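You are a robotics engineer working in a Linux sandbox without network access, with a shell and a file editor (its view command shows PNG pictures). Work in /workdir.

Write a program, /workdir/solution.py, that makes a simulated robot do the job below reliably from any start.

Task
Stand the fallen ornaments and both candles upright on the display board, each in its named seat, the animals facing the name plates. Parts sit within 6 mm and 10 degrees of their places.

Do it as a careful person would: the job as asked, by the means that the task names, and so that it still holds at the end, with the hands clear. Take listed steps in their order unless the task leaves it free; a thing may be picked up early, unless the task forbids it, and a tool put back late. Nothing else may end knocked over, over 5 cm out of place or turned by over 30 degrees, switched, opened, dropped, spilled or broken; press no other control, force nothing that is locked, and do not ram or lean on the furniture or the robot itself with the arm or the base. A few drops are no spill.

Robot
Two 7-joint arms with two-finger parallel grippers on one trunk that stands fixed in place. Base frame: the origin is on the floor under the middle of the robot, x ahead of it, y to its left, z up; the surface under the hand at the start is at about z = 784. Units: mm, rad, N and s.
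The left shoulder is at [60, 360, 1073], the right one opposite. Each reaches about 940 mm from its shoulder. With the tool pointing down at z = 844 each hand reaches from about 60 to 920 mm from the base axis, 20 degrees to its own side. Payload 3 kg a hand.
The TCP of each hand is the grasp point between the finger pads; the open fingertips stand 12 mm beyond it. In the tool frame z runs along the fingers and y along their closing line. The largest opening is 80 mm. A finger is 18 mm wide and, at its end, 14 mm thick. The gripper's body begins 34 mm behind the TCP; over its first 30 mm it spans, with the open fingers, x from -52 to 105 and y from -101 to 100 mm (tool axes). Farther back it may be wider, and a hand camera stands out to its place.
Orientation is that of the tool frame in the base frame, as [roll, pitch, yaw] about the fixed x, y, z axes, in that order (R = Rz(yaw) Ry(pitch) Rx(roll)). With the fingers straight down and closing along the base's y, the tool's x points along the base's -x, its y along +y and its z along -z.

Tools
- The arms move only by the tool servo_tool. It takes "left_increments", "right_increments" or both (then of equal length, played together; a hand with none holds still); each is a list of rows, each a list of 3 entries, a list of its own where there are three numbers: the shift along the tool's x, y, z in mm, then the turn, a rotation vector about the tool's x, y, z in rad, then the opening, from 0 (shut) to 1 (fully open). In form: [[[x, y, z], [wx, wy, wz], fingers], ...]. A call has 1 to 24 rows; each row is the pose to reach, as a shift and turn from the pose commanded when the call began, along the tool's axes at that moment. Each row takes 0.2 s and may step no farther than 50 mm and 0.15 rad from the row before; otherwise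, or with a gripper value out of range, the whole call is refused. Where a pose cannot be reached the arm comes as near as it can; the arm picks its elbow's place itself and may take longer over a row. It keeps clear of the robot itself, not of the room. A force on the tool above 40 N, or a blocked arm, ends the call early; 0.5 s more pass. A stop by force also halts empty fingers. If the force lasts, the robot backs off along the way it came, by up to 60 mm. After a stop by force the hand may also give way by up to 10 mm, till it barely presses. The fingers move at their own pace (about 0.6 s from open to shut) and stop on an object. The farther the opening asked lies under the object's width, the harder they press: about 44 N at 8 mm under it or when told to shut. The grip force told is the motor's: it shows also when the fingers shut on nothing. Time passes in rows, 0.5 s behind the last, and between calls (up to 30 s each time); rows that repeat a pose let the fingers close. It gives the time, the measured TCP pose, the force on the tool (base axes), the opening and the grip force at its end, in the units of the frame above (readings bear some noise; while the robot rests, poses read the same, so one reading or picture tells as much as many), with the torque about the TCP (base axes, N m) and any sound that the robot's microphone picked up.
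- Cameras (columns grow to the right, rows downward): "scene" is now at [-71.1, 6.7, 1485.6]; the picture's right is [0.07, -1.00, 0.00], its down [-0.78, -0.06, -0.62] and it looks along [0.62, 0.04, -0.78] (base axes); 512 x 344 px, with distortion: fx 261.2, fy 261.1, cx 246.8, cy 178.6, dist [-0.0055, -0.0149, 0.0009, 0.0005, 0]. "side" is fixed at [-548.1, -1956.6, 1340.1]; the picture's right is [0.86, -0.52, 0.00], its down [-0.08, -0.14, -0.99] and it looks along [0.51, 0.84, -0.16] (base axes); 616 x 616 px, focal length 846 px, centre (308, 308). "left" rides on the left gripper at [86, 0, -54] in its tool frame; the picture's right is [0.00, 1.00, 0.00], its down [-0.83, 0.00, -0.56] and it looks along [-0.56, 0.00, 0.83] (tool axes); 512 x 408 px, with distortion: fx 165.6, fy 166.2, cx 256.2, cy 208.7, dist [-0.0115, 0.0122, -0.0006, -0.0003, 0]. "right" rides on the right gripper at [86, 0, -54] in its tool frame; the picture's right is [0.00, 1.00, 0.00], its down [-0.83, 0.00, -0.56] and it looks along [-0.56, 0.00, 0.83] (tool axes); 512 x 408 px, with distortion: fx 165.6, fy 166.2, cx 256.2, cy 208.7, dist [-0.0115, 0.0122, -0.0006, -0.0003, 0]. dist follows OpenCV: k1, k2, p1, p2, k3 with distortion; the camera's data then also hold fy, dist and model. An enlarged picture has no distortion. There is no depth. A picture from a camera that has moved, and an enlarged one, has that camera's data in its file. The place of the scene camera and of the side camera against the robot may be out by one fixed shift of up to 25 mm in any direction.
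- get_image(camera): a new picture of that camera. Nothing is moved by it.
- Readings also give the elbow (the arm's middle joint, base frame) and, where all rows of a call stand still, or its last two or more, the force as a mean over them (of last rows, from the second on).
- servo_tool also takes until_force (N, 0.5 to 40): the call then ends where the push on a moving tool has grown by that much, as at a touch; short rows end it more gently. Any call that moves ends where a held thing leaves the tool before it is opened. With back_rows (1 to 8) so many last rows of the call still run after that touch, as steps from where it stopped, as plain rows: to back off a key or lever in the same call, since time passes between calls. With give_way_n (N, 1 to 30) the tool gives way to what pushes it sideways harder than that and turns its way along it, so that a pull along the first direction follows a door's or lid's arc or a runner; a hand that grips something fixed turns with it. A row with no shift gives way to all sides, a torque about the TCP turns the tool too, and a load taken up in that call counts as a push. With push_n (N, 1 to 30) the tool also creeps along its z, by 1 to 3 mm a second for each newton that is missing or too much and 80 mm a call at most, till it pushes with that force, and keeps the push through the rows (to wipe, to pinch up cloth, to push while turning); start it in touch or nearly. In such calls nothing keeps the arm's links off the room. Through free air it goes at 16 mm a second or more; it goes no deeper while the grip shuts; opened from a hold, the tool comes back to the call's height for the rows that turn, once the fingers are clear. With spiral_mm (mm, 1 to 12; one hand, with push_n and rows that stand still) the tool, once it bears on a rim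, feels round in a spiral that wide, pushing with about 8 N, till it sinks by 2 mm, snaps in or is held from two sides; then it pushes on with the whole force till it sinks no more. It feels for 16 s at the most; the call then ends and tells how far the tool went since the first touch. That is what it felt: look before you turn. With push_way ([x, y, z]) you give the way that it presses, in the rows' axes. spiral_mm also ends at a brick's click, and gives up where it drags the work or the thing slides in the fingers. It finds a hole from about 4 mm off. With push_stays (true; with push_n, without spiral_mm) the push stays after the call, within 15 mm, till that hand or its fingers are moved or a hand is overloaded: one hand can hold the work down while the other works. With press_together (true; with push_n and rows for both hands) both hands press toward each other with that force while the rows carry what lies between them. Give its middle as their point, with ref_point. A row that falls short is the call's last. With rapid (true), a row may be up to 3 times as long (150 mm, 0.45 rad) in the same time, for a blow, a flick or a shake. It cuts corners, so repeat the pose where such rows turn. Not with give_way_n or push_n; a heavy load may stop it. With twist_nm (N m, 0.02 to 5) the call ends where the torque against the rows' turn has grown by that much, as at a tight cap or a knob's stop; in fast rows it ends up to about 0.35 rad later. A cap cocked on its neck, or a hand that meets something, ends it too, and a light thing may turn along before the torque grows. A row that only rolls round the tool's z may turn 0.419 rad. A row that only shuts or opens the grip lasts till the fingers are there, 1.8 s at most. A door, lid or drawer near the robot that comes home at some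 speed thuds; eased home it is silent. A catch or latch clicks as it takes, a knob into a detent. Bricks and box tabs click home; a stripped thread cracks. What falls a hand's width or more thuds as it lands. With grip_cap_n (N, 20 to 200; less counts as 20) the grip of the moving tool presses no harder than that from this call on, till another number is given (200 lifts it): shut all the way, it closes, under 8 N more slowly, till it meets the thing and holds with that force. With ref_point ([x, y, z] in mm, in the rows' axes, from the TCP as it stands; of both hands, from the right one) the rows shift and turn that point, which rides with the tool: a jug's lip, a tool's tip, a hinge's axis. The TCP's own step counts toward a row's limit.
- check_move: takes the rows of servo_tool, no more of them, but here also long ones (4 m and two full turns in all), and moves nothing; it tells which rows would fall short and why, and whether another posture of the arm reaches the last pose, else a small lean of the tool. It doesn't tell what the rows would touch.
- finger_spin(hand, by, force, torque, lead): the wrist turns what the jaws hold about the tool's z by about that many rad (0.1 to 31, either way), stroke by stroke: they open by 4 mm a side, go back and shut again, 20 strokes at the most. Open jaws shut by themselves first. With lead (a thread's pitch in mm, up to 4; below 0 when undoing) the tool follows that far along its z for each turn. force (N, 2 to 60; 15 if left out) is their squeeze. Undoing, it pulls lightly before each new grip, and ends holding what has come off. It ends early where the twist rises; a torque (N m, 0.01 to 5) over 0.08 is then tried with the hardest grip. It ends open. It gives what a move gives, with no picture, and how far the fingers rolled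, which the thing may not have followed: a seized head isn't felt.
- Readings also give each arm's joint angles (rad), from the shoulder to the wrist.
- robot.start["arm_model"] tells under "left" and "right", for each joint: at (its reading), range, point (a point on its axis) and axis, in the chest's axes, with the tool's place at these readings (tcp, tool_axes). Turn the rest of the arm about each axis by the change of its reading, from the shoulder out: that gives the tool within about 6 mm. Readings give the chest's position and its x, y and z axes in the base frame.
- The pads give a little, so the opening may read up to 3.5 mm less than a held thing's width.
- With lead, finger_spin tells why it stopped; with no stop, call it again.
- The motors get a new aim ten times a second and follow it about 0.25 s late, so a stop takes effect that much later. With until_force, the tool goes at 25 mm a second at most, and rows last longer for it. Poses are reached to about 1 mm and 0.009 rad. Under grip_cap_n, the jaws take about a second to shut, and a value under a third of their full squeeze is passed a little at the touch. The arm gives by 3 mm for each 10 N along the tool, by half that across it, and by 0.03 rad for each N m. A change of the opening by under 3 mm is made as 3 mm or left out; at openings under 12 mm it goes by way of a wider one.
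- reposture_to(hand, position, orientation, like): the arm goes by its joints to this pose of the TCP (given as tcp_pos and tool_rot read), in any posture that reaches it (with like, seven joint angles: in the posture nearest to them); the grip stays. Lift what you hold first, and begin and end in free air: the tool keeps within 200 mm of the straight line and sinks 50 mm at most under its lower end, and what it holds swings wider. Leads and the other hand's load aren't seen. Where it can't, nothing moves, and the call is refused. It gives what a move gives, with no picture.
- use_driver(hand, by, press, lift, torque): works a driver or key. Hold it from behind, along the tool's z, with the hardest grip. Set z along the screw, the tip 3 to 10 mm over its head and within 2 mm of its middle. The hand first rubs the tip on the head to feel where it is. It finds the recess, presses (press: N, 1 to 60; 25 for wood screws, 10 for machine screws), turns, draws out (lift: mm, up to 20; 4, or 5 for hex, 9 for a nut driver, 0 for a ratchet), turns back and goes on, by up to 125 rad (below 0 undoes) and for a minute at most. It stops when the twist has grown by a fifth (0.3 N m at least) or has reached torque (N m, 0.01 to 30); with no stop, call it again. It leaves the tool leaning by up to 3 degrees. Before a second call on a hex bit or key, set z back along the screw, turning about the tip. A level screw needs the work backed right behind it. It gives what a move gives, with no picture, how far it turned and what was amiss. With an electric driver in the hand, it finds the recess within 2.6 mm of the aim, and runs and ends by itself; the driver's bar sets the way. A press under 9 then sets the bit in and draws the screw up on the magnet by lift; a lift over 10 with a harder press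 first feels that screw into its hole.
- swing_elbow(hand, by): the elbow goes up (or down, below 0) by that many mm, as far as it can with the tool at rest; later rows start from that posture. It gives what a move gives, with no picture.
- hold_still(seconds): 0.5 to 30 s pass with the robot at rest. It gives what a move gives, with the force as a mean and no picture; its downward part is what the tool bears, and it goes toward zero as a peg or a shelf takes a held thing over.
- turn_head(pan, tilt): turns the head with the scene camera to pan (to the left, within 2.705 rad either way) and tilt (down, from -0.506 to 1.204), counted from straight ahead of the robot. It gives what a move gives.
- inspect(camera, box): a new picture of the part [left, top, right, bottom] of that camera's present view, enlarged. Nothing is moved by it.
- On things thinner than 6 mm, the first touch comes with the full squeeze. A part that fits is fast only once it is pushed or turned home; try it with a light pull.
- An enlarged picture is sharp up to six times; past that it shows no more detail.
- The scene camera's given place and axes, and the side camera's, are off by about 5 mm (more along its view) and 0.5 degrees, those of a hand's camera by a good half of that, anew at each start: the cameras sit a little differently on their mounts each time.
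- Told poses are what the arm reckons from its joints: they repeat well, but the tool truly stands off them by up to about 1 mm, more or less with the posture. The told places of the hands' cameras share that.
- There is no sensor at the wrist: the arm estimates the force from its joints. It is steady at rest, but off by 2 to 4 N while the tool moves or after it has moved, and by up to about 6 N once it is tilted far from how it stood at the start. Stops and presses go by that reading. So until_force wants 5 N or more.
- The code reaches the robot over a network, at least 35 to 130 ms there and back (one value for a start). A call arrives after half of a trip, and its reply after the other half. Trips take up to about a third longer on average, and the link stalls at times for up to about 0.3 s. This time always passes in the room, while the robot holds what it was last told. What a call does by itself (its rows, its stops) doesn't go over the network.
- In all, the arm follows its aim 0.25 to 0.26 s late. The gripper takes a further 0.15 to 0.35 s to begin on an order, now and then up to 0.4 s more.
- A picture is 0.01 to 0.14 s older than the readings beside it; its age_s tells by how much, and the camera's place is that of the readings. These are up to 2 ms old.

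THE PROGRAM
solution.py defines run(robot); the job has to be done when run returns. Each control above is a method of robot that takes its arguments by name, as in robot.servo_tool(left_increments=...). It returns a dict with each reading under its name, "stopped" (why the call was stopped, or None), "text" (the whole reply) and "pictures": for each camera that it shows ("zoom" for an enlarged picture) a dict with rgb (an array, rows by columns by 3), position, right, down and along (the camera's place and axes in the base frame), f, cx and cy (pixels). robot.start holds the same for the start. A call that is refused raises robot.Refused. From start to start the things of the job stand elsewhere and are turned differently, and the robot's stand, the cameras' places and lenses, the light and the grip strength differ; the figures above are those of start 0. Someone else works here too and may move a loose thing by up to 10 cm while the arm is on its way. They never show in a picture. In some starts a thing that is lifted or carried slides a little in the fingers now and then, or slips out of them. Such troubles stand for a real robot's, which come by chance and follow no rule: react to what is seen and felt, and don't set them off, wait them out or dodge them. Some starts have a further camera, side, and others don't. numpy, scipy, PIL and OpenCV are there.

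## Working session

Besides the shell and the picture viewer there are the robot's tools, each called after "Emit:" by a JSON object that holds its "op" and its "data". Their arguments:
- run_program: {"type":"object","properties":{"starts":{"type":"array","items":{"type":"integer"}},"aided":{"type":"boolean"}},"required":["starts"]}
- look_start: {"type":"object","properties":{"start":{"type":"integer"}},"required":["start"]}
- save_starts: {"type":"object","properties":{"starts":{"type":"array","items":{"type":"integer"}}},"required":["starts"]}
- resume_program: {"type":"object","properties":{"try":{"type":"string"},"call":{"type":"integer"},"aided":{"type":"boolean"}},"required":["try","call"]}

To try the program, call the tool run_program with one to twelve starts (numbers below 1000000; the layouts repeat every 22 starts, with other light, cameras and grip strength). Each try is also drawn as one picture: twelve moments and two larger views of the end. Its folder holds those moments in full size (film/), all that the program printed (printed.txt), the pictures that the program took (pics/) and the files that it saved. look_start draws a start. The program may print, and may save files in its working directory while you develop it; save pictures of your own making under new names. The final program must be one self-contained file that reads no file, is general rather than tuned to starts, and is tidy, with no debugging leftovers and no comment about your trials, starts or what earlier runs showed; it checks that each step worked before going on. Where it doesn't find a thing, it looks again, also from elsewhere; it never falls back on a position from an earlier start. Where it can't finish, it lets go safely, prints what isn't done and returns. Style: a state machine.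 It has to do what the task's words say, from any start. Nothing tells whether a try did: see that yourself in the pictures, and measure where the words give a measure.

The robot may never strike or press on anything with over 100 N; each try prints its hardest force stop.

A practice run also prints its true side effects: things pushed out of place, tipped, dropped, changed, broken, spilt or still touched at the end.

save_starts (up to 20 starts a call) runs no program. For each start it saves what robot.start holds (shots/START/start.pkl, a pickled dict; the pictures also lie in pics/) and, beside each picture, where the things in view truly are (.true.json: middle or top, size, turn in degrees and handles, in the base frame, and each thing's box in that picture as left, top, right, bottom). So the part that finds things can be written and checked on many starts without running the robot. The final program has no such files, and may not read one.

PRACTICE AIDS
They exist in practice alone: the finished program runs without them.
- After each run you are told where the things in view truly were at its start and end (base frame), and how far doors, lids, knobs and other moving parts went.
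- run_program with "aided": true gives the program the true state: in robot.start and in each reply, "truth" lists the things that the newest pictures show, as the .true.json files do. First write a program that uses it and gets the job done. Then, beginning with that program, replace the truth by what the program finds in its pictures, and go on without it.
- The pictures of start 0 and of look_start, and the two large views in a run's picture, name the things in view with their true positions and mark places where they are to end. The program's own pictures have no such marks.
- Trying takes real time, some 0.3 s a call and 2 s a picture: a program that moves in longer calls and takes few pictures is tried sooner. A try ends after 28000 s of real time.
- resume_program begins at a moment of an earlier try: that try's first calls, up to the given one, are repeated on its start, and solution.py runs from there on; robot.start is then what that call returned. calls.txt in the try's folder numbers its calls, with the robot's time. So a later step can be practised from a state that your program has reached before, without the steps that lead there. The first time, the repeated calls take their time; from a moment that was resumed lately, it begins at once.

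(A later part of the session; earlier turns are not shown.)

```bash
cd /workdir && cat src/10_geometry.py src/30_arm.py src/35_shapes.py src/36_room.py
```

```text
import functools
import itertools
import math

import cv2
import numpy as np
from scipy import ndimage
from scipy.sparse.csgraph import dijkstra
from scipy.spatial.distance import cdist
from scipy.spatial.transform import Rotation


class Trouble(Exception):
    """A step did not work; the state machine recovers and looks again."""


class Refusal(Trouble):
    """The robot would not do a call, and nothing has moved."""


# ------------------------------------------------------------------ geometry

DEG = math.pi / 180
X, Y, Z = np.eye(3)
HANDS = ("left", "right")


def unit(v):
    v = np.asarray(v, float)
    return v / np.linalg.norm(v, axis=-1, keepdims=True)


def turn(axis, degrees):
    return Rotation.from_rotvec(np.asarray(axis, float) * degrees * DEG).as_matrix()


def rotvec(matrix):
    return Rotation.from_matrix(matrix).as_rotvec()


def euler(matrix):
    """Roll, pitch and yaw."""
    yaw = math.atan2(matrix[1, 0], matrix[0, 0])
    rest = turn(Z, -yaw / DEG) @ matrix
    return [math.atan2(-rest[1, 2], rest[1, 1]), math.atan2(-rest[2, 0], rest[0, 0]), yaw]


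def pose(rotation=None, position=(0, 0, 0)):
    result = np.eye(4)
    if rotation is not None:
        result[:3, :3] = rotation
    result[:3, 3] = position
    return result


def inverse(frame):
    return np.linalg.inv(frame)


def apply(frames, points):
    """Points (n, 3) or one point through one frame or a stack of frames."""
    points = np.asarray(points, float)
    moved = np.atleast_2d(points) @ np.swapaxes(frames[..., :3, :3], -1, -2) + frames[..., None, :3, 3]
    return moved[..., 0, :] if points.ndim == 1 else moved


def shifted(frame, shift):
    """The frame moved along the base axes."""
    return pose(None, shift) @ frame


def backed(tool, distance):
    """The tool drawn back along its fingers."""
    return tool @ pose(None, (0, 0, -distance))


def twist(change):
    """A small motion from a shift and a rotation vector."""
    return pose(Rotation.from_rotvec(change[3:]).as_matrix(), change[:3])


def difference(a, b, at=(0, 0, 0)):
    """Distance in mm (of the point 'at') and angle in degrees between two frames."""
    angle = np.linalg.norm(rotvec(a[:3, :3].T @ b[:3, :3])) / DEG
    return float(np.linalg.norm(apply(a, at) - apply(b, at))), float(angle)


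def departs(a, b, distance, angle, at=(0, 0, 0)):
    return np.greater(difference(a, b, at), (distance, angle)).any()


def nearest(frames, frame):
    return min(frames, key=lambda one: difference(one, frame)[1])


def tool_pose(position, approach, closing):
    z = unit(approach)
    y = unit(closing - z * np.dot(closing, z))
    return pose(np.column_stack([np.cross(y, z), y, z]), position)


def looking(eye, target):
    """A frame at the eye whose z points at the target."""
    sight = unit(target - eye)
    return tool_pose(eye, sight, np.eye(3)[np.abs(sight).argmin()])


def hanging(position, yaw=0, lean=0):
    """The tool pointing down, turned about the vertical and leant toward its camera."""
    return pose(turn(Z, yaw) @ turn(Y, 180 - lean), position)


class Boxes:
    """Oriented boxes, each given as (frame, lower corner, upper corner)."""

    def __init__(self, boxes):
        self.boxes = [(frame, np.array(low, float), np.array(high, float)) for frame, low, high in boxes]
        self.axes = np.hstack([frame[:3, :3] for frame, _, _ in self.boxes])
        self.offset = np.hstack([apply(frame, (low + high) / 2) @ frame[:3, :3] for frame, low, high in self.boxes])
        self.half = np.array([(high - low) / 2 for _, low, high in self.boxes])

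    def distance(self, points):
        """Signed distance of each point to the nearest box."""
        out = np.abs(points @ self.axes - self.offset).reshape(points.shape[:-1] + self.half.shape) - self.half
        deepest = np.maximum(np.maximum(out[..., 0], out[..., 1]), out[..., 2])
        out = np.maximum(out, 0)
        return (np.sqrt(np.einsum("...i,...i->...", out, out)) + np.minimum(deepest, 0)).min(-1)

    def cut(self, eye, points, grow):
        """Whether a box, grown a little, lies between the eye and each point."""
        start = (eye @ self.axes - self.offset).reshape(self.half.shape)
        way = ((points - eye) @ self.axes).reshape((-1,) + self.half.shape)
        way[way == 0] = 1e-9
        middle, spread = -start / way, (self.half + grow) / np.abs(way)
        enter, leave = (middle - spread).max(2), (middle + spread).min(2)
        return ((enter < leave) & (enter > 0) & (enter < 1.02)).any(1)

    def edge_points(self, spacing):
        points = []
        for frame, low, high in self.boxes:
            counts = np.ceil((high - low) / spacing).astype(int) + 1
            grid = np.array(list(itertools.product(*map(np.linspace, low, high, counts))))
            points.append(apply(frame, grid[((grid == low) | (grid == high)).sum(1) >= 2]))
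        return np.vstack(points)

    def moved(self, frame):
        return [(frame @ own, low, high) for own, low, high in self.boxes]


def move_balls(frames, balls):
    centres = apply(frames, balls[:, :3])
    return np.concatenate([centres, np.broadcast_to(balls[:, 3:], centres.shape[:-1] + (1,))], -1)


def screened(eye, points, balls):
    """Whether a ball lies between the eye and each point."""
    centres, ranges = balls[:, :3] - eye, np.linalg.norm(points - eye, axis=1, keepdims=True)
    along = ((points - eye) / ranges) @ centres.T
    return (((centres ** 2).sum(1) - along ** 2 < (balls[:, 3] + 1) ** 2) & (along > 0) & (along < ranges)).any(1)


def ball_gaps(moving, fixed):
    """Least gap between each set of moving balls (n, k, 4) and the fixed balls (m, 4)."""
    flat = moving.reshape(-1, 4)
    gaps = (cdist(flat[:, :3], fixed[:, :3]) - fixed[:, 3]).min(1) - flat[:, 3]
    return gaps.reshape(moving.shape[:2]).min(1)


# ------------------------------------------------------- the robot's own body

OPENING = 80.0
PAD_MIDDLE, FINGERTIP = 3.0, 12.0
WRIST_BALLS = np.array([(0, 0, -135, 46), (0, 0, -175, 46), (0, 0, -210, 47), (42, 55, -140, 30),
                        (42, -55, -140, 30), (0, 80, -120, 16), (0, -80, -120, 16)], float)


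class Gripper:
    """The hand's outline in its tool frame, for one opening."""

    known = {}

    def __init__(self, opening):
        half, same = opening / 2, np.eye(4)
        fingers = [(side, low, high) for side in (same, pose(turn(Z, 180))) for low, high in (
            ((-9, half, -7), (9, half + 14, FINGERTIP)),
            ((-10, half + 3, -15), (10, half + 20, -7)),
            ((-10.5, half + 3, -34), (10.5, half + 26.5, -15)))]
        body = [(same, (-20, -101, -46), (20, 101, -34)),
                (same, (-25, -102, -114), (25, 102, -46)),
                (same, (-53, -16, -84), (-25, 16, -41)),
                (pose(turn(Y, -34), (90.5, 0, -64.5)), (-12.5, -16, -16), (12.5, 16, 16)),
                (pose(turn(Y, -21), (52, 0, -82)), (-30, -7, -7), (30, 7, 7))]
        self.in_view = Boxes(fingers + [(same, (-20, -101, -46), (11, 101, -35.5))])
        self.boxes = Boxes(fingers + body)
        self.points = np.pad(self.boxes.edge_points(26), ((0, 0), (0, 1)))
        self.fine_points = np.pad(self.boxes.edge_points(6), ((0, 0), (0, 1)))

    @classmethod
    def at(cls, opening):
        opening = round(float(np.clip(opening, 0, OPENING)))
        if opening not in cls.known:
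            cls.known[opening] = cls(opening)
        return cls.known[opening]


class Obstacles:
    """Boxes and balls that a hand, its arm and its load have to keep clear of."""

    def __init__(self, boxes, balls):
        self.boxes = Boxes(boxes)
        self.balls = np.vstack(list(balls) + [[(0, 0, -1e4, 0)]])

    def near(self, balls, reach=60):
        centres, radii = balls[..., :3].reshape(-1, 3), balls[..., 3:].reshape(-1, 1)
        low, high = (centres - radii).min(0) - reach, (centres + radii).max(0) + reach
        inside = ((self.balls[:, :3] + self.balls[:, 3:] > low) & (self.balls[:, :3] - self.balls[:, 3:] < high)).all(1)
        inside[-1] = True
        return self.balls[inside]

    def hide(self, eye, points):
        return screened(eye, points, self.balls) | self.boxes.cut(eye, points, 0)

    def ball_gap(self, balls):
        """Clearance of each set of balls (n, k, 4)."""
        to_boxes = (self.boxes.distance(balls[..., :3]) - balls[..., 3]).min(1)
        return np.minimum(to_boxes, ball_gaps(balls, self.near(balls)))

    def hand_gap(self, tools, opening):
        """Clearance of the gripper and its wrist at each tool pose (n, 4, 4)."""
        gripper = Gripper.at(opening)
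        points = move_balls(tools, gripper.points)
        near = self.near(points)
        to_balls = (gripper.boxes.distance(apply(inverse(tools), near[:, :3])) - near[:, 3]).min(1)
        to_boxes = self.boxes.distance(points[..., :3]).min(1)
        return np.minimum(np.minimum(to_balls, to_boxes), self.ball_gap(move_balls(tools, WRIST_BALLS)))


class Arm:
    """Kinematics and rough outline of one arm, from the robot's arm model."""

    REST = np.array([0, -0.3, 0, 2.2, 0, 1.2, -0.4])
    STIFFNESS = np.array([0.05, 0.1, 0.6, 0, 0.15, 0, 0.02])
    ELBOW_STRETCHED = 0.64

    def __init__(self, model, chest):
        self.at = np.array(model["at"])
        self.low, self.high = np.array(model["range"]).T
        self.low[3] = self.ELBOW_STRETCHED
        self.points = apply(chest, model["point"])
        self.axes = unit(model["axis"]) @ chest[:3, :3].T
        self.tool = chest @ pose(Rotation.from_matrix(np.array(model["tool_axes"]).T).as_matrix(), model["tcp"])
        self.cross = np.array([np.cross(np.eye(3), axis) for axis in self.axes])
        self.shoulder = self.points[1]
        self.column = np.array([(*(self.shoulder - Z * drop), radius)
                                for drop, radius in ((0, 125), (110, 70), (190, 75), (270, 100))])
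        upper, elbow, wrist = self.points[2], self.points[3], self.points[4]
        back = self.axes[4] * np.sign(self.axes[4] @ (elbow - wrist))
        inward = -self.axes[5] * np.sign(self.shoulder[1])
        balls = [(2, self.shoulder + (upper - self.shoulder) * t, 66) for t in (0.45, 0.75)]
        balls += [(3, elbow + self.axes[3] * side, 62) for side in (-50, 50)]
        balls += [(4, wrist + back * along + inward * side, radius) for along, side, radius in (
            (330, 0, 62), (270, 0, 60), (215, 15, 60), (165, 60, 50), (115, 82, 44), (65, 88, 46),
            (0, 78, 55), (0, 30, 56), (0, 0, 54))]
        self.link = np.array([link for link, _, _ in balls])
        self.balls = np.array([(*centre, radius) for _, centre, radius in balls])

    def links(self, joints):
        """Motion of each link from the model's posture: (n, 7, 4, 4) for joints (n, 7)."""
        angle = (joints - self.at)[..., None, None]
        steps = np.zeros(joints.shape + (4, 4))
        steps[..., :3, :3] = np.eye(3) + np.sin(angle) * self.cross + (1 - np.cos(angle)) * (self.cross @ self.cross)
        steps[..., :3, 3] = self.points - np.einsum("nkij,kj->nki", steps[..., :3, :3], self.points)
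        steps[..., 3, 3] = 1
        for k in range(1, 7):
            steps[:, k] = steps[:, k - 1] @ steps[:, k]
        return steps

    def outline(self, joints):
        """Tool poses and the balls of the links."""
        links = self.links(joints)
        own = links[:, self.link]
        balls = np.tile(self.balls, (len(joints), 1, 1))
        balls[..., :3] = np.einsum("nkij,kj->nki", own[..., :3, :3], self.balls[:, :3]) + own[..., :3, 3]
        return links[:, 6] @ self.tool, balls

    def refine(self, tools, joints, rounds, relax):
        """Damped least squares from the given joints; returns the joints and which of them arrived."""
        joints = joints.copy()
        for k in range(rounds):
            links = self.links(joints)
            now = links[:, 6] @ self.tool
            error = np.hstack([(tools[:, :3, 3] - now[:, :3, 3]) / 300,
                               rotvec(tools[:, :3, :3] @ np.swapaxes(now[:, :3, :3], 1, 2))])
            axes = np.einsum("nkij,kj->nki", links[..., :3, :3], self.axes)
            points = np.einsum("nkij,kj->nki", links[..., :3, :3], self.points) + links[..., :3, 3]
            jacobian = np.concatenate([np.cross(axes, now[:, None, :3, 3] - points) / 300, axes], 2)
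            pull = np.zeros_like(joints)
            if relax and k < rounds - 6:
                pull = 0.6 * self.STIFFNESS * (self.REST - joints)
                pull += np.maximum(0, self.low + 0.4 - joints) - np.maximum(0, joints - self.high + 0.4)
            rest = error - np.einsum("nki,nk->ni", jacobian, pull)
            solved = np.linalg.solve(np.swapaxes(jacobian, 1, 2) @ jacobian + 1e-3 * np.eye(6), rest[..., None])
            step = pull + (jacobian @ solved)[..., 0]
            step *= np.minimum(1, 0.5 / np.maximum(np.abs(step).max(1, keepdims=True), 1e-9))
            joints = np.clip(joints + step, self.low + 0.08, self.high - 0.08)
        return joints, np.linalg.norm(error, axis=1) < 0.003

    def postures(self, tools):
        """Several postures for each tool pose (n, k, 7) and their costs (n, k), infinite where there is none."""
        seeds = np.array([(0, 0.1, 0, 2.0, q5, 1.2, q7) for q5 in (-1.2, 1.2) for q7 in (-2.6, -0.8, 1.0)])
        seeds = np.tile(seeds, (len(tools), 1, 1))
        wrist = apply(tools, (0, 0, -200)) - self.shoulder
        seeds[..., 0] = np.arctan2(wrist[:, 1], wrist[:, 0])[:, None] * self.axes[0, 2]
        joints, found = self.refine(np.repeat(tools, seeds.shape[1], 0), seeds.reshape(-1, 7), 32, True)
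        return joints.reshape(seeds.shape), np.where(found, self.awkwardness(joints), np.inf).reshape(seeds.shape[:2])

    def awkwardness(self, joints):
        slack = np.minimum(joints - self.low, self.high - joints)
        return (self.STIFFNESS * (joints - self.REST) ** 2 + 20 * np.maximum(0, 0.4 - slack) ** 2).sum(-1)

    def follow(self, joints, tools):
        """Joints along a run of tool poses, or None where the arm cannot follow."""
        path, found = self.refine(tools, np.tile(joints, (len(tools), 1)), 14, False)
        return path if found.all() else None


# ------------------------------------------------------- the things of the job

ONE, PAIR, ROUND, SQUARE = range(4)
ALL_ROUND, HALF_ROUND = range(0, 360, 10), range(0, 181, 10)
SIDEWAYS = [side + lean for side in (0, 180) for lean in range(-50, 51, 10)]
DEPTHS = ((12.5, 0.0), (9.0, 1.5), (5.5, 6.0))      # how far the fingertips pass the grip's point, and the cost
SIDE_RESTS = ((0, 0), (88, 0), (-88, 0), (113, -4), (-113, -4), (180, -6), (0, 40))


class Grasp:
    """A tool pose in a thing's own frame, with the width that the fingers meet there and what using it costs.

    A rough one may turn the thing, and only does to slide it a little.
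    """

    def __init__(self, tool, width, cost=0.0, rough=False):
        self.tool, self.width, self.cost, self.rough = tool, width, cost, rough
        self.opening = min(OPENING, 2 * math.ceil((width + 9) / 2))
< truncated lines 345-405 >
...eturn np.zeros((0, 4))
        layers = np.linspace(bottom, top, 2 + int((top[2] - bottom[2]) / 12))
        return np.vstack([self.ring(layer, kind, 8 if top[0] < 13 else 16) for layer in layers])

    def silhouettes(self, local, count):
        """Each part's silhouette for an eye that sees the thing at this pose: corners and supporting lines."""
        angles = np.arange(count) * 2 * math.pi / count
        ways = np.column_stack([np.cos(angles), np.sin(angles)])
        centres, radii = apply(local, self.spheres[:, :3]), self.spheres[:, 3:]
        along, depth = centres[:, :2] @ ways.T, np.maximum(centres[:, 2:], radii + 1)
        reach = (along * depth + radii * np.sqrt(along ** 2 + depth ** 2 - radii ** 2)) / (depth ** 2 - radii ** 2)
        ends = np.cumsum([0] + [len(spheres) for _, spheres in self.parts])
        outermost = np.array([first + reach[first:end].argmax(0) for first, end in zip(ends, ends[1:])])
        lines = reach[outermost, np.arange(count)]
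        normals = unit(np.dstack([np.broadcast_to(ways, lines.shape + (2,)), -lines]))
        return centres[outermost] + normals * radii[outermost], lines, ways

    def outline(self, frame, eye, spacing=1.5):
        """Points on the outline as seen from the eye, their outward normals and what each belongs to."""
        sight = looking(eye, apply(frame, self.centre))
        corners, lines, ways = self.silhouettes(inverse(sight) @ frame, 48)
        sides = (np.roll(corners, -1, 1) - corners).reshape(-1, 3)
        normals = np.cross(sides, unit(corners.reshape(-1, 3)))
        lengths = np.linalg.norm(normals, axis=1)
        ends = np.cumsum(lengths)
        stations = np.arange(spacing / 2, ends[-1], spacing)
        side = np.searchsorted(ends, stations)
        points = corners.reshape(-1, 3)[side] + sides[side] * (1 - (ends[side] - stations) / lengths[side])[:, None]
        part = side // len(ways)
        outside = (((points[:, :2] / points[:, 2:]) @ ways.T)[:, None] - lines).max(2) * points[:, 2:]
        outside[np.arange(len(points)), part] = 1
        free = outside.min(1) > 0.05
        colours = np.array([colour for colour, _ in self.parts])
        pieces = [(apply(sight, points[free]), unit(normals[side[free]]) @ sight[:3, :3].T, colours[part[free]])]
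        for rim in self.disc_rims(frame, eye):
            across = unit(np.cross(np.roll(rim, -1, 0) - np.roll(rim, 1, 0), rim - eye))
            near = (rim - rim.mean(0)) @ unit(eye - rim.mean(0)) > -2
            pieces.append((rim[near], across[near], np.full(near.sum(), "pale")))
        for ends, faces, kind in self.creases:
            (first, last), faces = apply(frame, ends), faces @ frame[:3, :3].T
            if (faces @ unit(eye - (first + last) / 2)).min() > 0.15:
                line = np.linspace(first, last, int(np.linalg.norm(last - first) / spacing))
                pieces.append((line, unit(np.cross(last - first, line - eye)), np.full(len(line), kind)))
        return [np.concatenate(column) for column in zip(*pieces)]

    def disc_rims(self, frame, eye):
        """The rims of the discs that face the eye."""
        own = apply(inverse(frame), eye)
        return [apply(frame, self.ring((radius, 0, z, 0), ROUND, 48)[:, :3])
                for z, radius, facing in self.discs if unit(own - Z * z)[2] * facing > 0.2]

    def landmarks(self, frame):
        """A few points spread over the thing."""
        return apply(frame, self.spheres[::1 + len(self.spheres) // 16, :3])

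    def lowest(self, frame):
        """Height of the lowest point, foliage aside."""
        return float((apply(frame, self.spheres[:, :3])[:, 2] - self.spheres[:, 3]).min())

    def resting(self, rotation, place):
        """The pose with this rotation that has its centre over a place on the ground."""
        frame = pose(rotation, np.asarray(place, float) - rotation @ self.centre)
        return shifted(frame, Z * (place[2] - self.lowest(frame)))

    def variants(self, frame):
        """All poses that cannot be told from this one."""
        count = 1 if self.leafy else self.folds
        if self.discs and abs(frame[2, 2]) < 0.7:
            frame = tool_pose(frame[:3, 3], frame[:3, 2], Z)
        return np.array([frame @ pose(turn(Z, 360 * k / count)) for k in range(count)])

    def grasps(self):
        """All ways to grip along the grips that keep the hand clear of the thing."""
        found = []
        for point, closing, angles, cost, rough in self.grips:
            across = unit(np.cross(closing, np.cross(-Z if abs(closing[2]) < 0.7 else Y, closing)))
            for angle, flip, (depth, toll) in itertools.product(angles, (1, -1), DEPTHS):
                tool = backed(tool_pose(point, turn(closing, angle) @ across, closing * flip), FINGERTIP - depth)
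                balls = move_balls(inverse(tool), self.balls)
                outside = np.maximum(np.abs(balls[:, [0, 2]] - (0, PAD_MIDDLE)) - 9, 0)
                bulge = balls[:, 3] ** 2 - (outside ** 2).sum(1)
                sides, bulge = balls[bulge > 0, 1], np.sqrt(bulge[bulge > 0])
                if not len(sides):
                    continue
                low, high = (sides - bulge).min(), (sides + bulge).max()
                grasp = Grasp(tool @ pose(None, Y * (low + high) / 2), high - low, cost + toll, rough)
                balls[:, 1] -= (low + high) / 2
                swept = np.vstack([balls + (0, 0, back, 0) for back in (0, 8, 16, 28)])
                slack = (Gripper.at(grasp.opening).boxes.distance(swept[:, :3]) - swept[:, 3]).min()
                pinched = (Gripper.at(grasp.width + 1).boxes.distance(balls[:, :3]) - balls[:, 3]).min()
                if slack > 1.5 and pinched > -0.5 and abs(low + high) < 10:
                    grasp.cost += max(0, 4 - slack) / 3
                    found.append(grasp)
        return found


def animal_grips(waist, height, hip, shoulder, feet):
    """Across the flanks, from back to belly between the legs, or from back to feet. Places are along the body."""
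    grips = [((waist, 0, height), Y, ALL_ROUND, 0)]
    grips += [((x, 0, height - 2), Y, range(-40, 41, 10), abs(x - waist) / 40)
              for x in (hip, (hip + waist) / 2, (waist + shoulder) / 2, shoulder)]
    for roll in range(-30, 31, 10):
        closing = turn(X, roll) @ Z
        grips += [((waist - back, 0, height), closing, SIDEWAYS, abs(roll) / 100 + back / 20) for back in (0, 3)]
        grips += [((x, 0, height) - 9 * closing, closing, SIDEWAYS, 0.5 + abs(roll) / 50) for x in feet if abs(roll) < 30]
    return grips


def head_grips(x, z):
    """By the head of an animal that lies on its side."""
    return [((x, 0, z), turn(Y, pitch) @ Z, ALL_ROUND[::2], 0) for pitch in (-40, -20, 0, 20, 40)]


def pot_grips():
    """From each of the four sides, under the leaves; the higher, the nearer to the centre of weight."""
    return [(turn(Z, yaw) @ (-19.5, 0, z), turn(Z, yaw) @ Y, range(-60, -121, -10), (64 - z) / 8)
            for yaw in range(0, 360, 90) for z in (34, 44, 54, 64)]


def pot_creases():
    """The corners of the walls, and both borders of the light band round the top."""
    side = [([(26.4, 26.4, 8), (33.9, 33.9, 72)], [X, Y], "corner"),
            ([(35.6, -31, 80), (35.6, 31, 80)], [X, Z], "band"), ([(34.8, 31, 81.8), (34.8, -31, 81.8)], [Z], "band")]
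    return [(ends @ turn(Z, yaw), faces @ turn(Z, yaw), kind) for yaw in range(0, 360, 90) for ends, faces, kind in side]


SHAPES = {
    "lion": Shape([
        ("ochre", ONE, [(-19.2, 0, 36.7, 11.4), (19.1, 0, 36.8, 13.4)]),
        ("brown", ONE, [(31.3, 0, 44.8, 16.1)]),
        ("ochre", ONE, [(43.2, 0, 45.8, 9.6), (53.3, 0, 41.9, 5.1)]),
        ("ochre", PAIR, [(-21.1, 8.5, 29.6, 6.1), (-21.2, 8.6, 4.2, 4.2)]),
        ("ochre", PAIR, [(21.2, 8.6, 29.4, 6.0), (21.2, 8.6, 4.2, 4.2)]),
        ("ochre", ONE, [(-30.6, 0, 41.5, 1.6), (-41.6, 0, 20.9, 2.4)])],
        "ochre", SIDE_RESTS, animal_grips(0, 37, -18, 23, (-19,)), head_grips(31, 45)),
    "panda": Shape([
        ("white", ONE, [(-15.0, 0, 33.5, 16.6), (6.9, 0, 34.6, 17.1)]),
        ("black", ONE, [(17.7, 0, 35.0, 16.9)]),
        ("white", ONE, [(38.9, 0, 40.0, 13.6), (50.7, 0, 36.4, 6.7)]),
        ("black", PAIR, [(36.0, 10.7, 52.0, 3.9)]),
        ("black", PAIR, [(-19.0, 10.2, 24.1, 7.5), (-19.2, 10.1, 5.3, 5.3)]),
        ("black", PAIR, [(19.0, 10.0, 25.8, 7.6), (19.1, 10.1, 5.4, 5.4)]),
        ("black", ONE, [(-11.6, 0, 26.7, 9.8), (12.4, 0, 27.2, 9.7)])],
        "black", SIDE_RESTS, animal_grips(0, 34, -17, 19, (-17, 17)), head_grips(39, 40)),
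    "rhino": Shape([
        ("slate", ONE, [(-18.0, 0, 36.1, 16.4), (18.9, 0, 36.6, 17.8)]),
        ("slate", ONE, [(31.2, 0, 36.1, 13.1), (55.2, 0, 27.4, 7.3)]),
        ("slate", ONE, [(57.5, 0, 33.6, 3.4), (63.2, 0, 48.0, 0.8)]),
        ("slate", PAIR, [(36.3, 6.8, 49.6, 1.8)]),
        ("slate", PAIR, [(-19.8, 10.8, 27.5, 8.6), (-20.0, 11.2, 6.0, 6.0)]),
        ("slate", PAIR, [(20.3, 10.7, 28.9, 8.6), (20.1, 11.2, 6.0, 6.0)]),
        ("slate", ONE, [(-33.3, 0, 41.2, 2.3), (-38.0, 0, 26.4, 1.5)])],
        "slate", SIDE_RESTS, animal_grips(0, 36, -18, 20, (-18, 18)), head_grips(44, 32)),
    "tiger": Shape([
        ("orange", ONE, [(-22.3, 0, 40.3, 12.9), (21.1, 0, 35.5, 13.4)]),
        ("orange", PAIR, [(27.4, 4.1, 49.6, 8.2), (31.2, 8.3, 39.9, 8.6)]),
        ("orange", ONE, [(31.4, 0, 35.1, 13.2), (50.7, 0, 42.9, 9.2)]),
        ("orange", ONE, [(59.5, 0, 41.7, 13.5), (69.2, 0, 38.1, 9.7), (59.4, 7.5, 35.3, 6.8), (59.4, -7.5, 35.3, 6.8)]),
        ("orange", PAIR, [(55.3, 12.5, 55.9, 3.0), (57.0, 7.7, 50.1, 4.4)]),
        ("orange", ONE, [(28.5, 9.4, 32.1, 6.8), (33.4, 10.1, 5.2, 3.3)]),
        ("orange", ONE, [(34.1, 10.1, 3.8, 3.8), (38.5, 10.1, 2.9, 3.0)]),
        ("orange", ONE, [(28.8, -9.8, 31.4, 6.8), (25.8, -10.3, 7.1, 3.5)]),
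        ("orange", ONE, [(27.2, -10.3, 3.9, 3.7), (31.5, -10.2, 3.1, 3.0)]),
        ("orange", ONE, [(-21.5, 7.2, 39.2, 8.4), (-13.6, 9.4, 22.1, 5.6)]),
        ("orange", ONE, [(-17.9, 9.7, 18.2, 3.5), (-15.4, 9.7, 6.0, 3.1)]),
        ("orange", ONE, [(-14.3, 9.8, 3.4, 3.3), (-9.5, 9.9, 2.9, 2.9)]),
        ("orange", ONE, [(-21.3, -7.1, 38.4, 9.5), (-22.2, -10.7, 24.6, 5.9)]),
        ("orange", ONE, [(-25.1, -10.5, 23.1, 5.5), (-39.4, -10.7, 15.2, 3.3)]),
        ("orange", ONE, [(-40.5, -10.8, 14.5, 3.3), (-37.5, -10.7, 3.3, 3.1)]),
        ("orange", ONE, [(-37.0, -10.6, 3.3, 3.3), (-32.6, -10.6, 3.0, 2.9)]),
        ("orange", ONE, [(-32.0, 0, 45.3, 3.5), (-41.8, 0.3, 38.6, 2.3)]),
        ("orange", ONE, [(-41.9, 0.5, 36.0, 2.3), (-48.3, 2.3, 17.3, 2.0)]),
        ("orange", ONE, [(-49.8, 2.3, 15.7, 2.1), (-59.8, 2.5, 13.6, 1.9)])],
        "orange", SIDE_RESTS, animal_grips(7, 38, -20, 30, (31,)), head_grips(62, 41)),
    "candle": Shape(
        [("gold", ROUND, [(21.5, 0, 2.5, 2.5), (24.7, 0, 61.2, 0.5)])],
        "gold", ((0, 0), (-88, 0), (180, 0)),
        [((0, 0, z), X, HALF_ROUND, abs(z - 33) / 40) for z in (31, 40, 47)] + [((0, 0, 31), Z, (0,), 1.0)],
        [((0, 0, 31), turn(Y, skew) @ X, range(50, 131, 20), abs(skew) / 15) for skew in (-30, -15, 15, 30)]
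        + [((0, 0, 31), turn(axis, skew) @ Z, (0,), abs(skew) / 15) for axis in (X, Y) for skew in (-10, 10)],
        folds=12, discs=((0, 15.3, -1), (61.7, 23.4, 1))),
    "spray": Shape([
        ("green", SQUARE, [(15.9, 0, 1.5, 1.5), (16.1, 0, 28.0, 1.5)]),
        ("white", SQUARE, [(16.1, 0, 30.0, 1.5), (16.1, 0, 79.2, 1.5)]),
        ("grey", ROUND, [(10.9, 0, 82.0, 1.2), (10.1, 0, 105.8, 2.0)])],
        "green", ((0, 0), (90, 0)),
        [((0, 0, z), X, HALF_ROUND, abs(z - 46) / 60) for z in (46, 60, 73)], folds=4),
    "flowers": Shape(
        [("white", SQUARE, [(24.3, 0, 2.5, 2.5), (33.1, 0, 78.6, 3.0)])],
        "leaf", ((0, 0), (0, 84)), pot_grips(), folds=4, creases=pot_creases(),
        foliage=[(-49, -10, 95, 14), (-2, -36, 98, 18), (10, 0, 114, 33), (-86, -4, 131, 36), (-41, 16, 135, 51),
                 (-34, 64, 138, 29), (-86, -56, 142, 24), (-142, -36, 150, 20), (-34, -88, 154, 27), (-30, -4, 162, 63),
                 (-96, 12, 168, 48), (-2, -36, 182, 50), (-90, -72, 194, 36), (-106, -136, 198, 27), (-58, -100, 210, 42),
                 (-58, 48, 210, 40), (-16, -114, 222, 42), (-22, 0, 226, 74), (-86, -160, 234, 23), (-134, -144, 240, 36),
                 (-46, -12, 238, 58), (18, -60, 242, 39), (18, 84, 262, 23), (-76, -128, 270, 30), (2, -44, 270, 56),
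                 (10, -120, 274, 21), (-18, -32, 282, 49), (26, -76, 298, 40), (34, 62, 302, 32), (18, 0, 294, 44)]),
}


# ---------------------------------------------- the board and the room round it
# Places are in the board's frame: origin in the middle of its top, x away from the name plates.

TABLE_HEIGHT = 784.0
BOARD_HALF = np.array([65.0, 340.0])
BOARD_THICKNESS = 17.0
POCKET_DEPTH, FELT_DEPTH = 6.0, 3.2
PLATE_X, PLATE_Z, PLATE_HALF = -51.8, 1.0, np.array([9.5, 34.6])
SEAT_X = 11.1
TABLE_TOP = (((-340, -380), (417, 385)), ((-340, 0), (-20, 520)))
FURNITURE = (
    ((-333, -369, -800), (417, 1200, -BOARD_THICKNESS)),                      # table
    ((*-BOARD_HALF, -BOARD_THICKNESS), (*BOARD_HALF, 0)),                     # board
    ((412, -1500, -800), (700, 1500, 1500)),                                  # wall
    ((-28, 377, -20), (417, 513, 1500)),                                      # pillar
    ((-90, 505, -20), (417, 1200, 1500)),                                     # other people's things
    ((200, -1500, -800), (417, -495, -40)),                                   # dresser
    ((355, -1500, -40), (417, -495, 1500)),                                   # mirror
    ((220, -1500, 140), (417, -510, 1500)))                                   # curtain
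BEHIND_BOARD = ((70, -480, -20), (417, 385, 205))
FRESHENER = Shape.strung(np.array([0, 0, 20, 46]), np.array([0, 0, 185, 46]))
ROBOT_STAND = ((-400, -500, 0), (170, 500, 742))                              # in the base frame


class Seat:
    def __init__(self, name, y, length, width):
        self.name, self.centre, self.half = name, np.array([SEAT_X, y, 0.0]), np.array([length, width]) / 2
        self.round = name == "candle"

    def poses(self, board):
        """The ways in which its thing may stand in it; an animal has one, facing the name plate."""
        folds = SHAPES[self.name].folds
        return np.array([board @ pose(turn(Z, 180 + 360 * k / folds), self.centre - Z * POCKET_DEPTH) for k in range(folds)])


SEATS = [Seat("spray", 291.1, 38.9, 38.9), Seat("panda", 207.7, 54.9, 36.4), Seat("rhino", 124.3, 57.9, 39.4),
         Seat("candle", 40.8, 53.4, 53.4), Seat("candle", -42.7, 53.4, 53.4), Seat("lion", -124.2, 57.4, 31.4),
         Seat("tiger", -201.8, 88.4, 33.4), Seat("flowers", -297.6, 59.9, 59.9)]

# The pot comes last, because its flowers overhang the seats beside it.
ORDER = ("panda", "rhino", "lion", "spray", "candle", "candle", "tiger", "flowers")
```

```bash
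cd /workdir && sed -n 1,85p src/35_shapes.py; cat src/40_hand.py
```

```text
# ------------------------------------------------------- the things of the job

ONE, PAIR, ROUND, SQUARE = range(4)
ALL_ROUND, HALF_ROUND = range(0, 360, 10), range(0, 181, 10)
SIDEWAYS = [side + lean for side in (0, 180) for lean in range(-50, 51, 10)]
DEPTHS = ((12.5, 0.0), (9.0, 1.5), (5.5, 6.0))      # how far the fingertips pass the grip's point, and the cost
SIDE_RESTS = ((0, 0), (88, 0), (-88, 0), (113, -4), (-113, -4), (180, -6), (0, 40))


class Grasp:
    """A tool pose in a thing's own frame, with the width that the fingers meet there and what using it costs.

    A rough one may turn the thing, and only does to slide it a little.
    """

    def __init__(self, tool, width, cost=0.0, rough=False):
        self.tool, self.width, self.cost, self.rough = tool, width, cost, rough
        self.opening = min(OPENING, 2 * math.ceil((width + 9) / 2))
        self.lean = math.acos(np.clip(-tool[2, 2], -1, 1)) / DEG

    def headroom(self):
        """How far the hand stays above the ground when the thing stands upright."""
        balls = move_balls(self.tool, np.vstack([Gripper.at(self.opening).points, WRIST_BALLS]))
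        return (balls[:, 2] - balls[:, 3]).min()


class Shape:
    """A thing's form. Each part is the hull of some spheres (x, y, z, radius) and has one colour.

    The origin is the middle of the footprint, z is up and x is where an animal looks. Rests are the
    (roll, pitch) at which it can lie; the sign is the colour that it is spotted by. A grip is a point,
    a closing line, the angles about that line to come from, and a cost. A disc (z, radius, up or down)
    is a pale round face. A crease is an edge that shows within the outline: its two ends, the faces
    that meet there and what kind of edge it is.
    """

    def __init__(self, parts, sign, rests, grips, rough_grips=(), folds=1, foliage=(), discs=(), creases=()):
        self.sign, self.folds, self.leafy = sign, folds, bool(foliage)
        self.grips = [(*grip, False) for grip in grips] + [(*grip, True) for grip in rough_grips]
        self.rests = [turn(Y, pitch) @ turn(X, roll) for roll, pitch in rests]
        self.discs, self.creases = discs, creases
        self.foliage = np.array(foliage, float).reshape(-1, 4)
        self.parts, balls = [], [self.foliage]
        for colour, kind, spheres in parts:
            spheres = np.array(spheres, float)
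            if kind in (ONE, PAIR):
                for side in (1, -1)[:1 + kind]:
                    self.parts.append((colour, spheres * (1, side, 1, 1)))
                    balls += [self.strung(a, b) for a, b in itertools.combinations_with_replacement(self.parts[-1][1], 2)]
            else:
                self.parts.append((colour, np.vstack([self.ring(sphere, kind, 32 if kind == ROUND else 4) for sphere in spheres])))
                balls.append(self.packed(spheres[0], spheres[-1], kind))
        self.spheres = np.vstack([spheres for _, spheres in self.parts])
        self.balls = np.unique(np.vstack(balls).round(2), axis=0)
        low, high = (self.spheres[:, :3] - self.spheres[:, 3:]).min(0), (self.spheres[:, :3] + self.spheres[:, 3:]).max(0)
        self.centre, self.radius, self.height = (low + high) / 2, np.linalg.norm(high - low) / 2, high[2]
        self.least_width = (high - low).min()
        marked = np.vstack([self.foliage] + [spheres for colour, spheres in self.parts if colour == sign])
        self.sign_centre = np.average(marked[:, :3], 0, marked[:, 3] ** 2)

    @staticmethod
    def strung(a, b):
        return np.linspace(a, b, 1 + math.ceil(np.linalg.norm((a - b)[:3]) / max(5, 0.8 * min(a[3], b[3]))))

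    @staticmethod
    def ring(sphere, kind, count):
        angles = (np.arange(count) / count + 1 / 8) * 2 * math.pi
        around = np.column_stack([np.cos(angles), np.sin(angles)])
        if kind == SQUARE:
            around /= np.abs(around).max(1, keepdims=True)
        return np.hstack([around * sphere[0], np.tile(sphere[2:], (count, 1))])

    def packed(self, bottom, top, kind, radius=7.0):
        """Balls that line the walls of a round or square part."""
        bottom, top = [np.array([x + r - radius, 0, z + end * (r - radius), radius])
                       for (x, _, z, r), end in ((bottom, -1), (top, 1))]
        if top[2] < bottom[2]:
            return np.zeros((0, 4))
        layers = np.linspace(bottom, top, 2 + int((top[2] - bottom[2]) / 12))
        return np.vstack([self.ring(layer, kind, 8 if top[0] < 13 else 16) for layer in layers])

    def silhouettes(self, local, count):


# -------------------------------------------------------------------- motion

TRAVEL_MARGIN = 22.0
FREE_GAP = 18.0
LONGEST_HOP = 0.9
TOUCH_N, PULL_N, FIRM_N, GRIP_N = 7.0, 15.0, 14.0, 40.0


class Hand:
    """One arm with its gripper: readings, planned travel and guarded straight moves."""

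    def __init__(self, cell, name):
        start = cell.robot.start
        self.cell, self.name = cell, name
        self.arm = Arm(start["arm_model"][name], pose(np.array(start["chest axes"]).T, start["chest position"]))
        self.fingers = min(1.0, start[name + "_width"] / OPENING)
        self.load = self.grasp = None
        self.travelled, self.shunned = 0.0, np.zeros((0, 7))
        self.random = np.random.default_rng(0)
        joints, costs = self.arm.postures(hanging((310, math.copysign(420, self.arm.shoulder[1]), 1080))[None])
        self.home = joints[0, costs[0].argmin()]

    def reading(self, key):
        return self.cell.readings[f"{self.name}_{key}"]

    @property
    def tool(self):
        return pose(Rotation.from_euler("xyz", self.reading("tool_rot")).as_matrix(), self.reading("tcp_pos"))

    @property
    def joints(self):
        return np.array(self.reading("joint angles"))

    @property
    def width(self):
        return self.reading("width")

    @property
    def other(self):
        return self.cell.hands[HANDS[1 - HANDS.index(self.name)]]

    @property
    def load_pose(self):
        return self.tool @ inverse(self.grasp.tool)

    @property
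    def lost_load(self):
        return self.load is not None and self.width < 0.5 * self.load.shape.least_width

    def load_balls(self):
        """The balls of the held thing in the tool frame."""
        return move_balls(inverse(self.grasp.tool), self.load.shape.balls) if self.load else None

    def solid(self, joints=None, opening=None, gripper=True):
        """Boxes and balls of this arm, as an obstacle to the other one."""
        tools, links = self.arm.outline((self.joints if joints is None else joints)[None])
        balls = [links[0], self.arm.column, move_balls(tools[0], WRIST_BALLS)]
        if not gripper:
            return [], balls
        if self.load:
            balls.append(move_balls(tools[0], self.load_balls()))
        return Gripper.at(self.width if opening is None else opening).boxes.moved(tools[0]), balls

    def gap(self, joints, obstacles, opening, load=None):
        """Clearance of the whole arm and of a load (balls in the tool frame) at each posture."""
        tools, links = self.arm.outline(joints)
        gap = np.minimum(obstacles.hand_gap(tools, opening), obstacles.ball_gap(links))
        gap = np.minimum(gap, ball_gaps(move_balls(tools, Gripper.at(opening).points[::3]), self.arm.column))
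        if load is not None:
            load = move_balls(tools, load)
            own = [ball_gaps(one[None], np.vstack([arm[:-4], self.arm.column]))[0] for one, arm in zip(load, links)]
            gap = np.minimum(gap, np.minimum(obstacles.ball_gap(load), own))
        return gap

    def way_free(self, a, b, obstacles, margin):
        joints = np.linspace(a, b, int(np.abs(b - a).max() / 0.045) + 2)
        load = self.load_balls()
        return all(self.gap(part, obstacles, self.width, load).min() >= margin
                   for part in (joints[2::5], joints) if len(part))

    def detours(self, start, goal, count, spread):
        """Postures that put the tool above or beside its straight way."""
        mix = np.clip(self.random.uniform(-0.2, 1.2, (count, 1)), 0, 1)
        joints = start + (goal - start) * mix + self.random.normal(0, spread, (count, 7))
        tools = self.arm.outline(np.vstack([start, goal, joints]))[0]
        offsets = self.random.uniform((-200, -120, 0), (80, 120, 300), (count, 3)) * self.random.random((count, 1)) ** 0.7
        tools[2:, :3, 3] = tools[0, :3, 3] + (tools[1, :3, 3] - tools[0, :3, 3]) * mix + offsets
        joints, found = self.arm.refine(tools[2:], joints, 12, False)
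        return joints[found]

    def find_way(self, goal, obstacles):
        """Postures to pass on a clear way to the goal: a lazily checked road map."""
        start, load = self.joints, self.load_balls()
        ends = self.gap(np.array([start, goal]), obstacles, self.width, load)
        margin = min(TRAVEL_MARGIN, ends.min() - 0.25 * abs(ends.min()) - 1)
        if self.way_free(start, goal, obstacles, margin):
            return [goal]
        for count, spread in ((50, 0.05), (120, 0.25), (240, 0.6)):
            nodes = np.vstack([start, goal, self.detours(start, goal, count, spread)])
            gaps = self.gap(nodes, obstacles, self.width, load)
            usable = (gaps > margin + 3) | (np.arange(len(nodes)) < 2)
            nodes, toll = nodes[usable], np.maximum(0, 50 - gaps[usable]) / 100
            height = self.arm.outline(nodes)[0][:, 2, 3]
            toll += (height - height.min()) / (250 if self.load else 1000)
            length = cdist(*[nodes * (1.5, 1.5, 1, 1.2, 0.7, 0.7, 0.4)] * 2) + 0.2 + (toll[:, None] + toll[None]) / 2
            checked = set()
            for _ in range(3 * count):
                total, before = dijkstra(length, indices=0, return_predecessors=True)
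                if not np.isfinite(total[1]):
                    break
                way = [1]
                while way[0] != 0:
                    way.insert(0, before[way[0]])
                for a, b in zip(way, way[1:]):
                    if (a, b) not in checked and not self.way_free(nodes[a], nodes[b], obstacles, margin):
                        length[a, b] = length[b, a] = 0
                        break
                    checked.add((a, b))
                else:
                    return list(nodes[way[1:]])
        raise Trouble(f"no clear way for the {self.name} hand")

    def hop(self, a, b, tool=None):
        """Goes from posture to posture, in pieces so short that the tool stays near the straight line of each.

        Returns False if the arm has taken another posture on the way.
        """
        tools = self.arm.outline(np.linspace(a, b, 11))[0]
        places, target = tools[:, :3, 3], tools[-1] if tool is None else tool
        astray = np.linalg.norm(places - np.linspace(places[0], places[-1], 11), axis=1).max()
        if astray < 100 and places[:, 2].min() > places[[0, -1], 2].min() - 30 and np.abs(b - a)[:6].max() < LONGEST_HOP:
            try:
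                self.check(self.cell.call("reposture_to", hand=self.name, position=target[:3, 3].tolist(),
                                          orientation=euler(target[:3, :3]), like=b.tolist()))
                if departs(self.tool, target, 8, 5):
                    raise Trouble(f"the {self.name} hand did not arrive")
                return np.abs(self.joints - b).max() < 0.3
            except Refusal:
                if np.abs(b - a).max() < 0.3:
                    self.line(target)
                    return np.abs(self.joints - b).max() < 0.3
        return self.hop(a, (a + b) / 2) and self.hop((a + b) / 2, b, tool)

    def travel(self, goal, tool=None):
        """Goes through free air to a posture. One that it fails to reach is shunned from then on."""
        self.withdraw()
        self.travelled = self.cell.readings["time_s"]
        target = self.arm.outline(goal[None])[0][0] if tool is None else tool
        try:
            for _ in range(4):
                way = [self.joints] + self.find_way(goal, self.cell.obstacles(self))
                if all(self.hop(a, b, tool if b is way[-1] else None) for a, b in zip(way, way[1:])) \
                        or not departs(self.tool, target, 8, 5):
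                    return
            raise Trouble(f"the {self.name} arm does not keep to its way")
        except Trouble:
            self.shunned = np.vstack([self.shunned, goal])
            raise

    def park(self):
        if np.abs(self.joints - self.home).max() > 0.15:
            self.travel(self.home)

    def check(self, reply):
        if self.lost_load:
            raise Trouble(f"the {self.load.name} slipped out of the {self.name} hand")
        if reply["stopped"]:
            raise Trouble(reply["stopped"])

    def line(self, target, step=25.0, touch=None):
        """Moves straight to the target. With touch (N) it ends at a touch, and then returns True."""
        options = {"until_force": touch} if touch else {}
        for _ in range(4):
            change = inverse(self.tool) @ target
            shift, spin = change[:3, 3], rotvec(change[:3, :3])
            count = max(1, math.ceil(max(np.linalg.norm(shift) / step, np.linalg.norm(spin) / 0.1)))
            rows = [[(shift * k / count).tolist(), (spin * k / count).tolist(), self.fingers]
                    for k in range(1, min(count, 24) + 1)]
            reply = self.cell.call("servo_tool", **{self.name + "_increments": rows}, **options)
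            if touch and "as much as was asked" in (reply["stopped"] or ""):
                self.check({"stopped": None})
                return True
            self.check(reply)
            if not departs(self.tool, target, 3, 2):
                break
        if departs(self.tool, target, 6, 3):
            raise Trouble(f"the {self.name} hand fell short")
        return False

    def feel(self, target, step=4.0):
        """Moves toward the target until a touch that recurs at once. Returns how far it is from the target."""
        for attempt in range(5):
            before = self.tool
            if not self.line(target, step, TOUCH_N) or (attempt and difference(before, self.tool)[0] < 2):
                break
        return difference(self.tool, target)[0]

    def withdraw(self):
        """Leaves a tight place by the straight ways that have the most room. A load first rises above the board."""
        obstacles, load = self.cell.obstacles(self), self.load_balls()
        for _ in range(5):
            low = self.load and self.load.shape.lowest(self.load_pose) < self.cell.board[2, 3] + 4
            if not low and self.gap(self.joints[None], obstacles, self.width, load)[0] > FREE_GAP:
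                return
            tool, options = self.tool, []
            back, inward = -tool[:3, 2], unit((self.arm.shoulder - tool[:3, 3]) * (1, 0.3, 0))
            ways = [Z, Z + 0.4 * inward, Z + inward]
            if load is None or back[2] > 0.3:
                ways += [back, back + Z, 3 * back + Z, back + inward]
            for way, toll in zip(unit(ways), (0, 0.1, 0.2, 0.05, 0.1, 0.1, 0.2)):
                tools = np.array([shifted(tool, way * distance) for distance in (3, 8, 15, 22, 30, 40, 50)[:5 if low else 7]])
                path = self.arm.follow(self.joints, tools)
                if path is not None:
                    options.append((np.exp(-self.gap(path, obstacles, self.width, load) / 8).sum() + toll, tools[-1]))
            if not options:
                return
            self.line((options[0] if low else min(options, key=lambda one: one[0]))[1], 6, PULL_N)

    def settle(self, target):
        """Moves straight to the target and takes out the error that remains."""
        for _ in range(3):
            if departs(self.tool, target, 0.35, 0.25):
                self.line(target)

    def open(self, opening):
        self.fingers = float(np.clip(opening / OPENING, 0, 1))
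        for _ in range(3):
            if abs(self.width - self.fingers * OPENING) > 2:
                self.cell.call("servo_tool", **{self.name + "_increments": [[[0, 0, 0], [0, 0, 0], self.fingers]]})

    def shut(self):
        self.fingers = 0.0
        for _ in range(3):
            self.cell.call("servo_tool", grip_cap_n=GRIP_N, **{self.name + "_increments": [[[0, 0, 0], [0, 0, 0], 0.0]]})
            if self.reading("gripper_force") > FIRM_N:
                break
        return self.width
```

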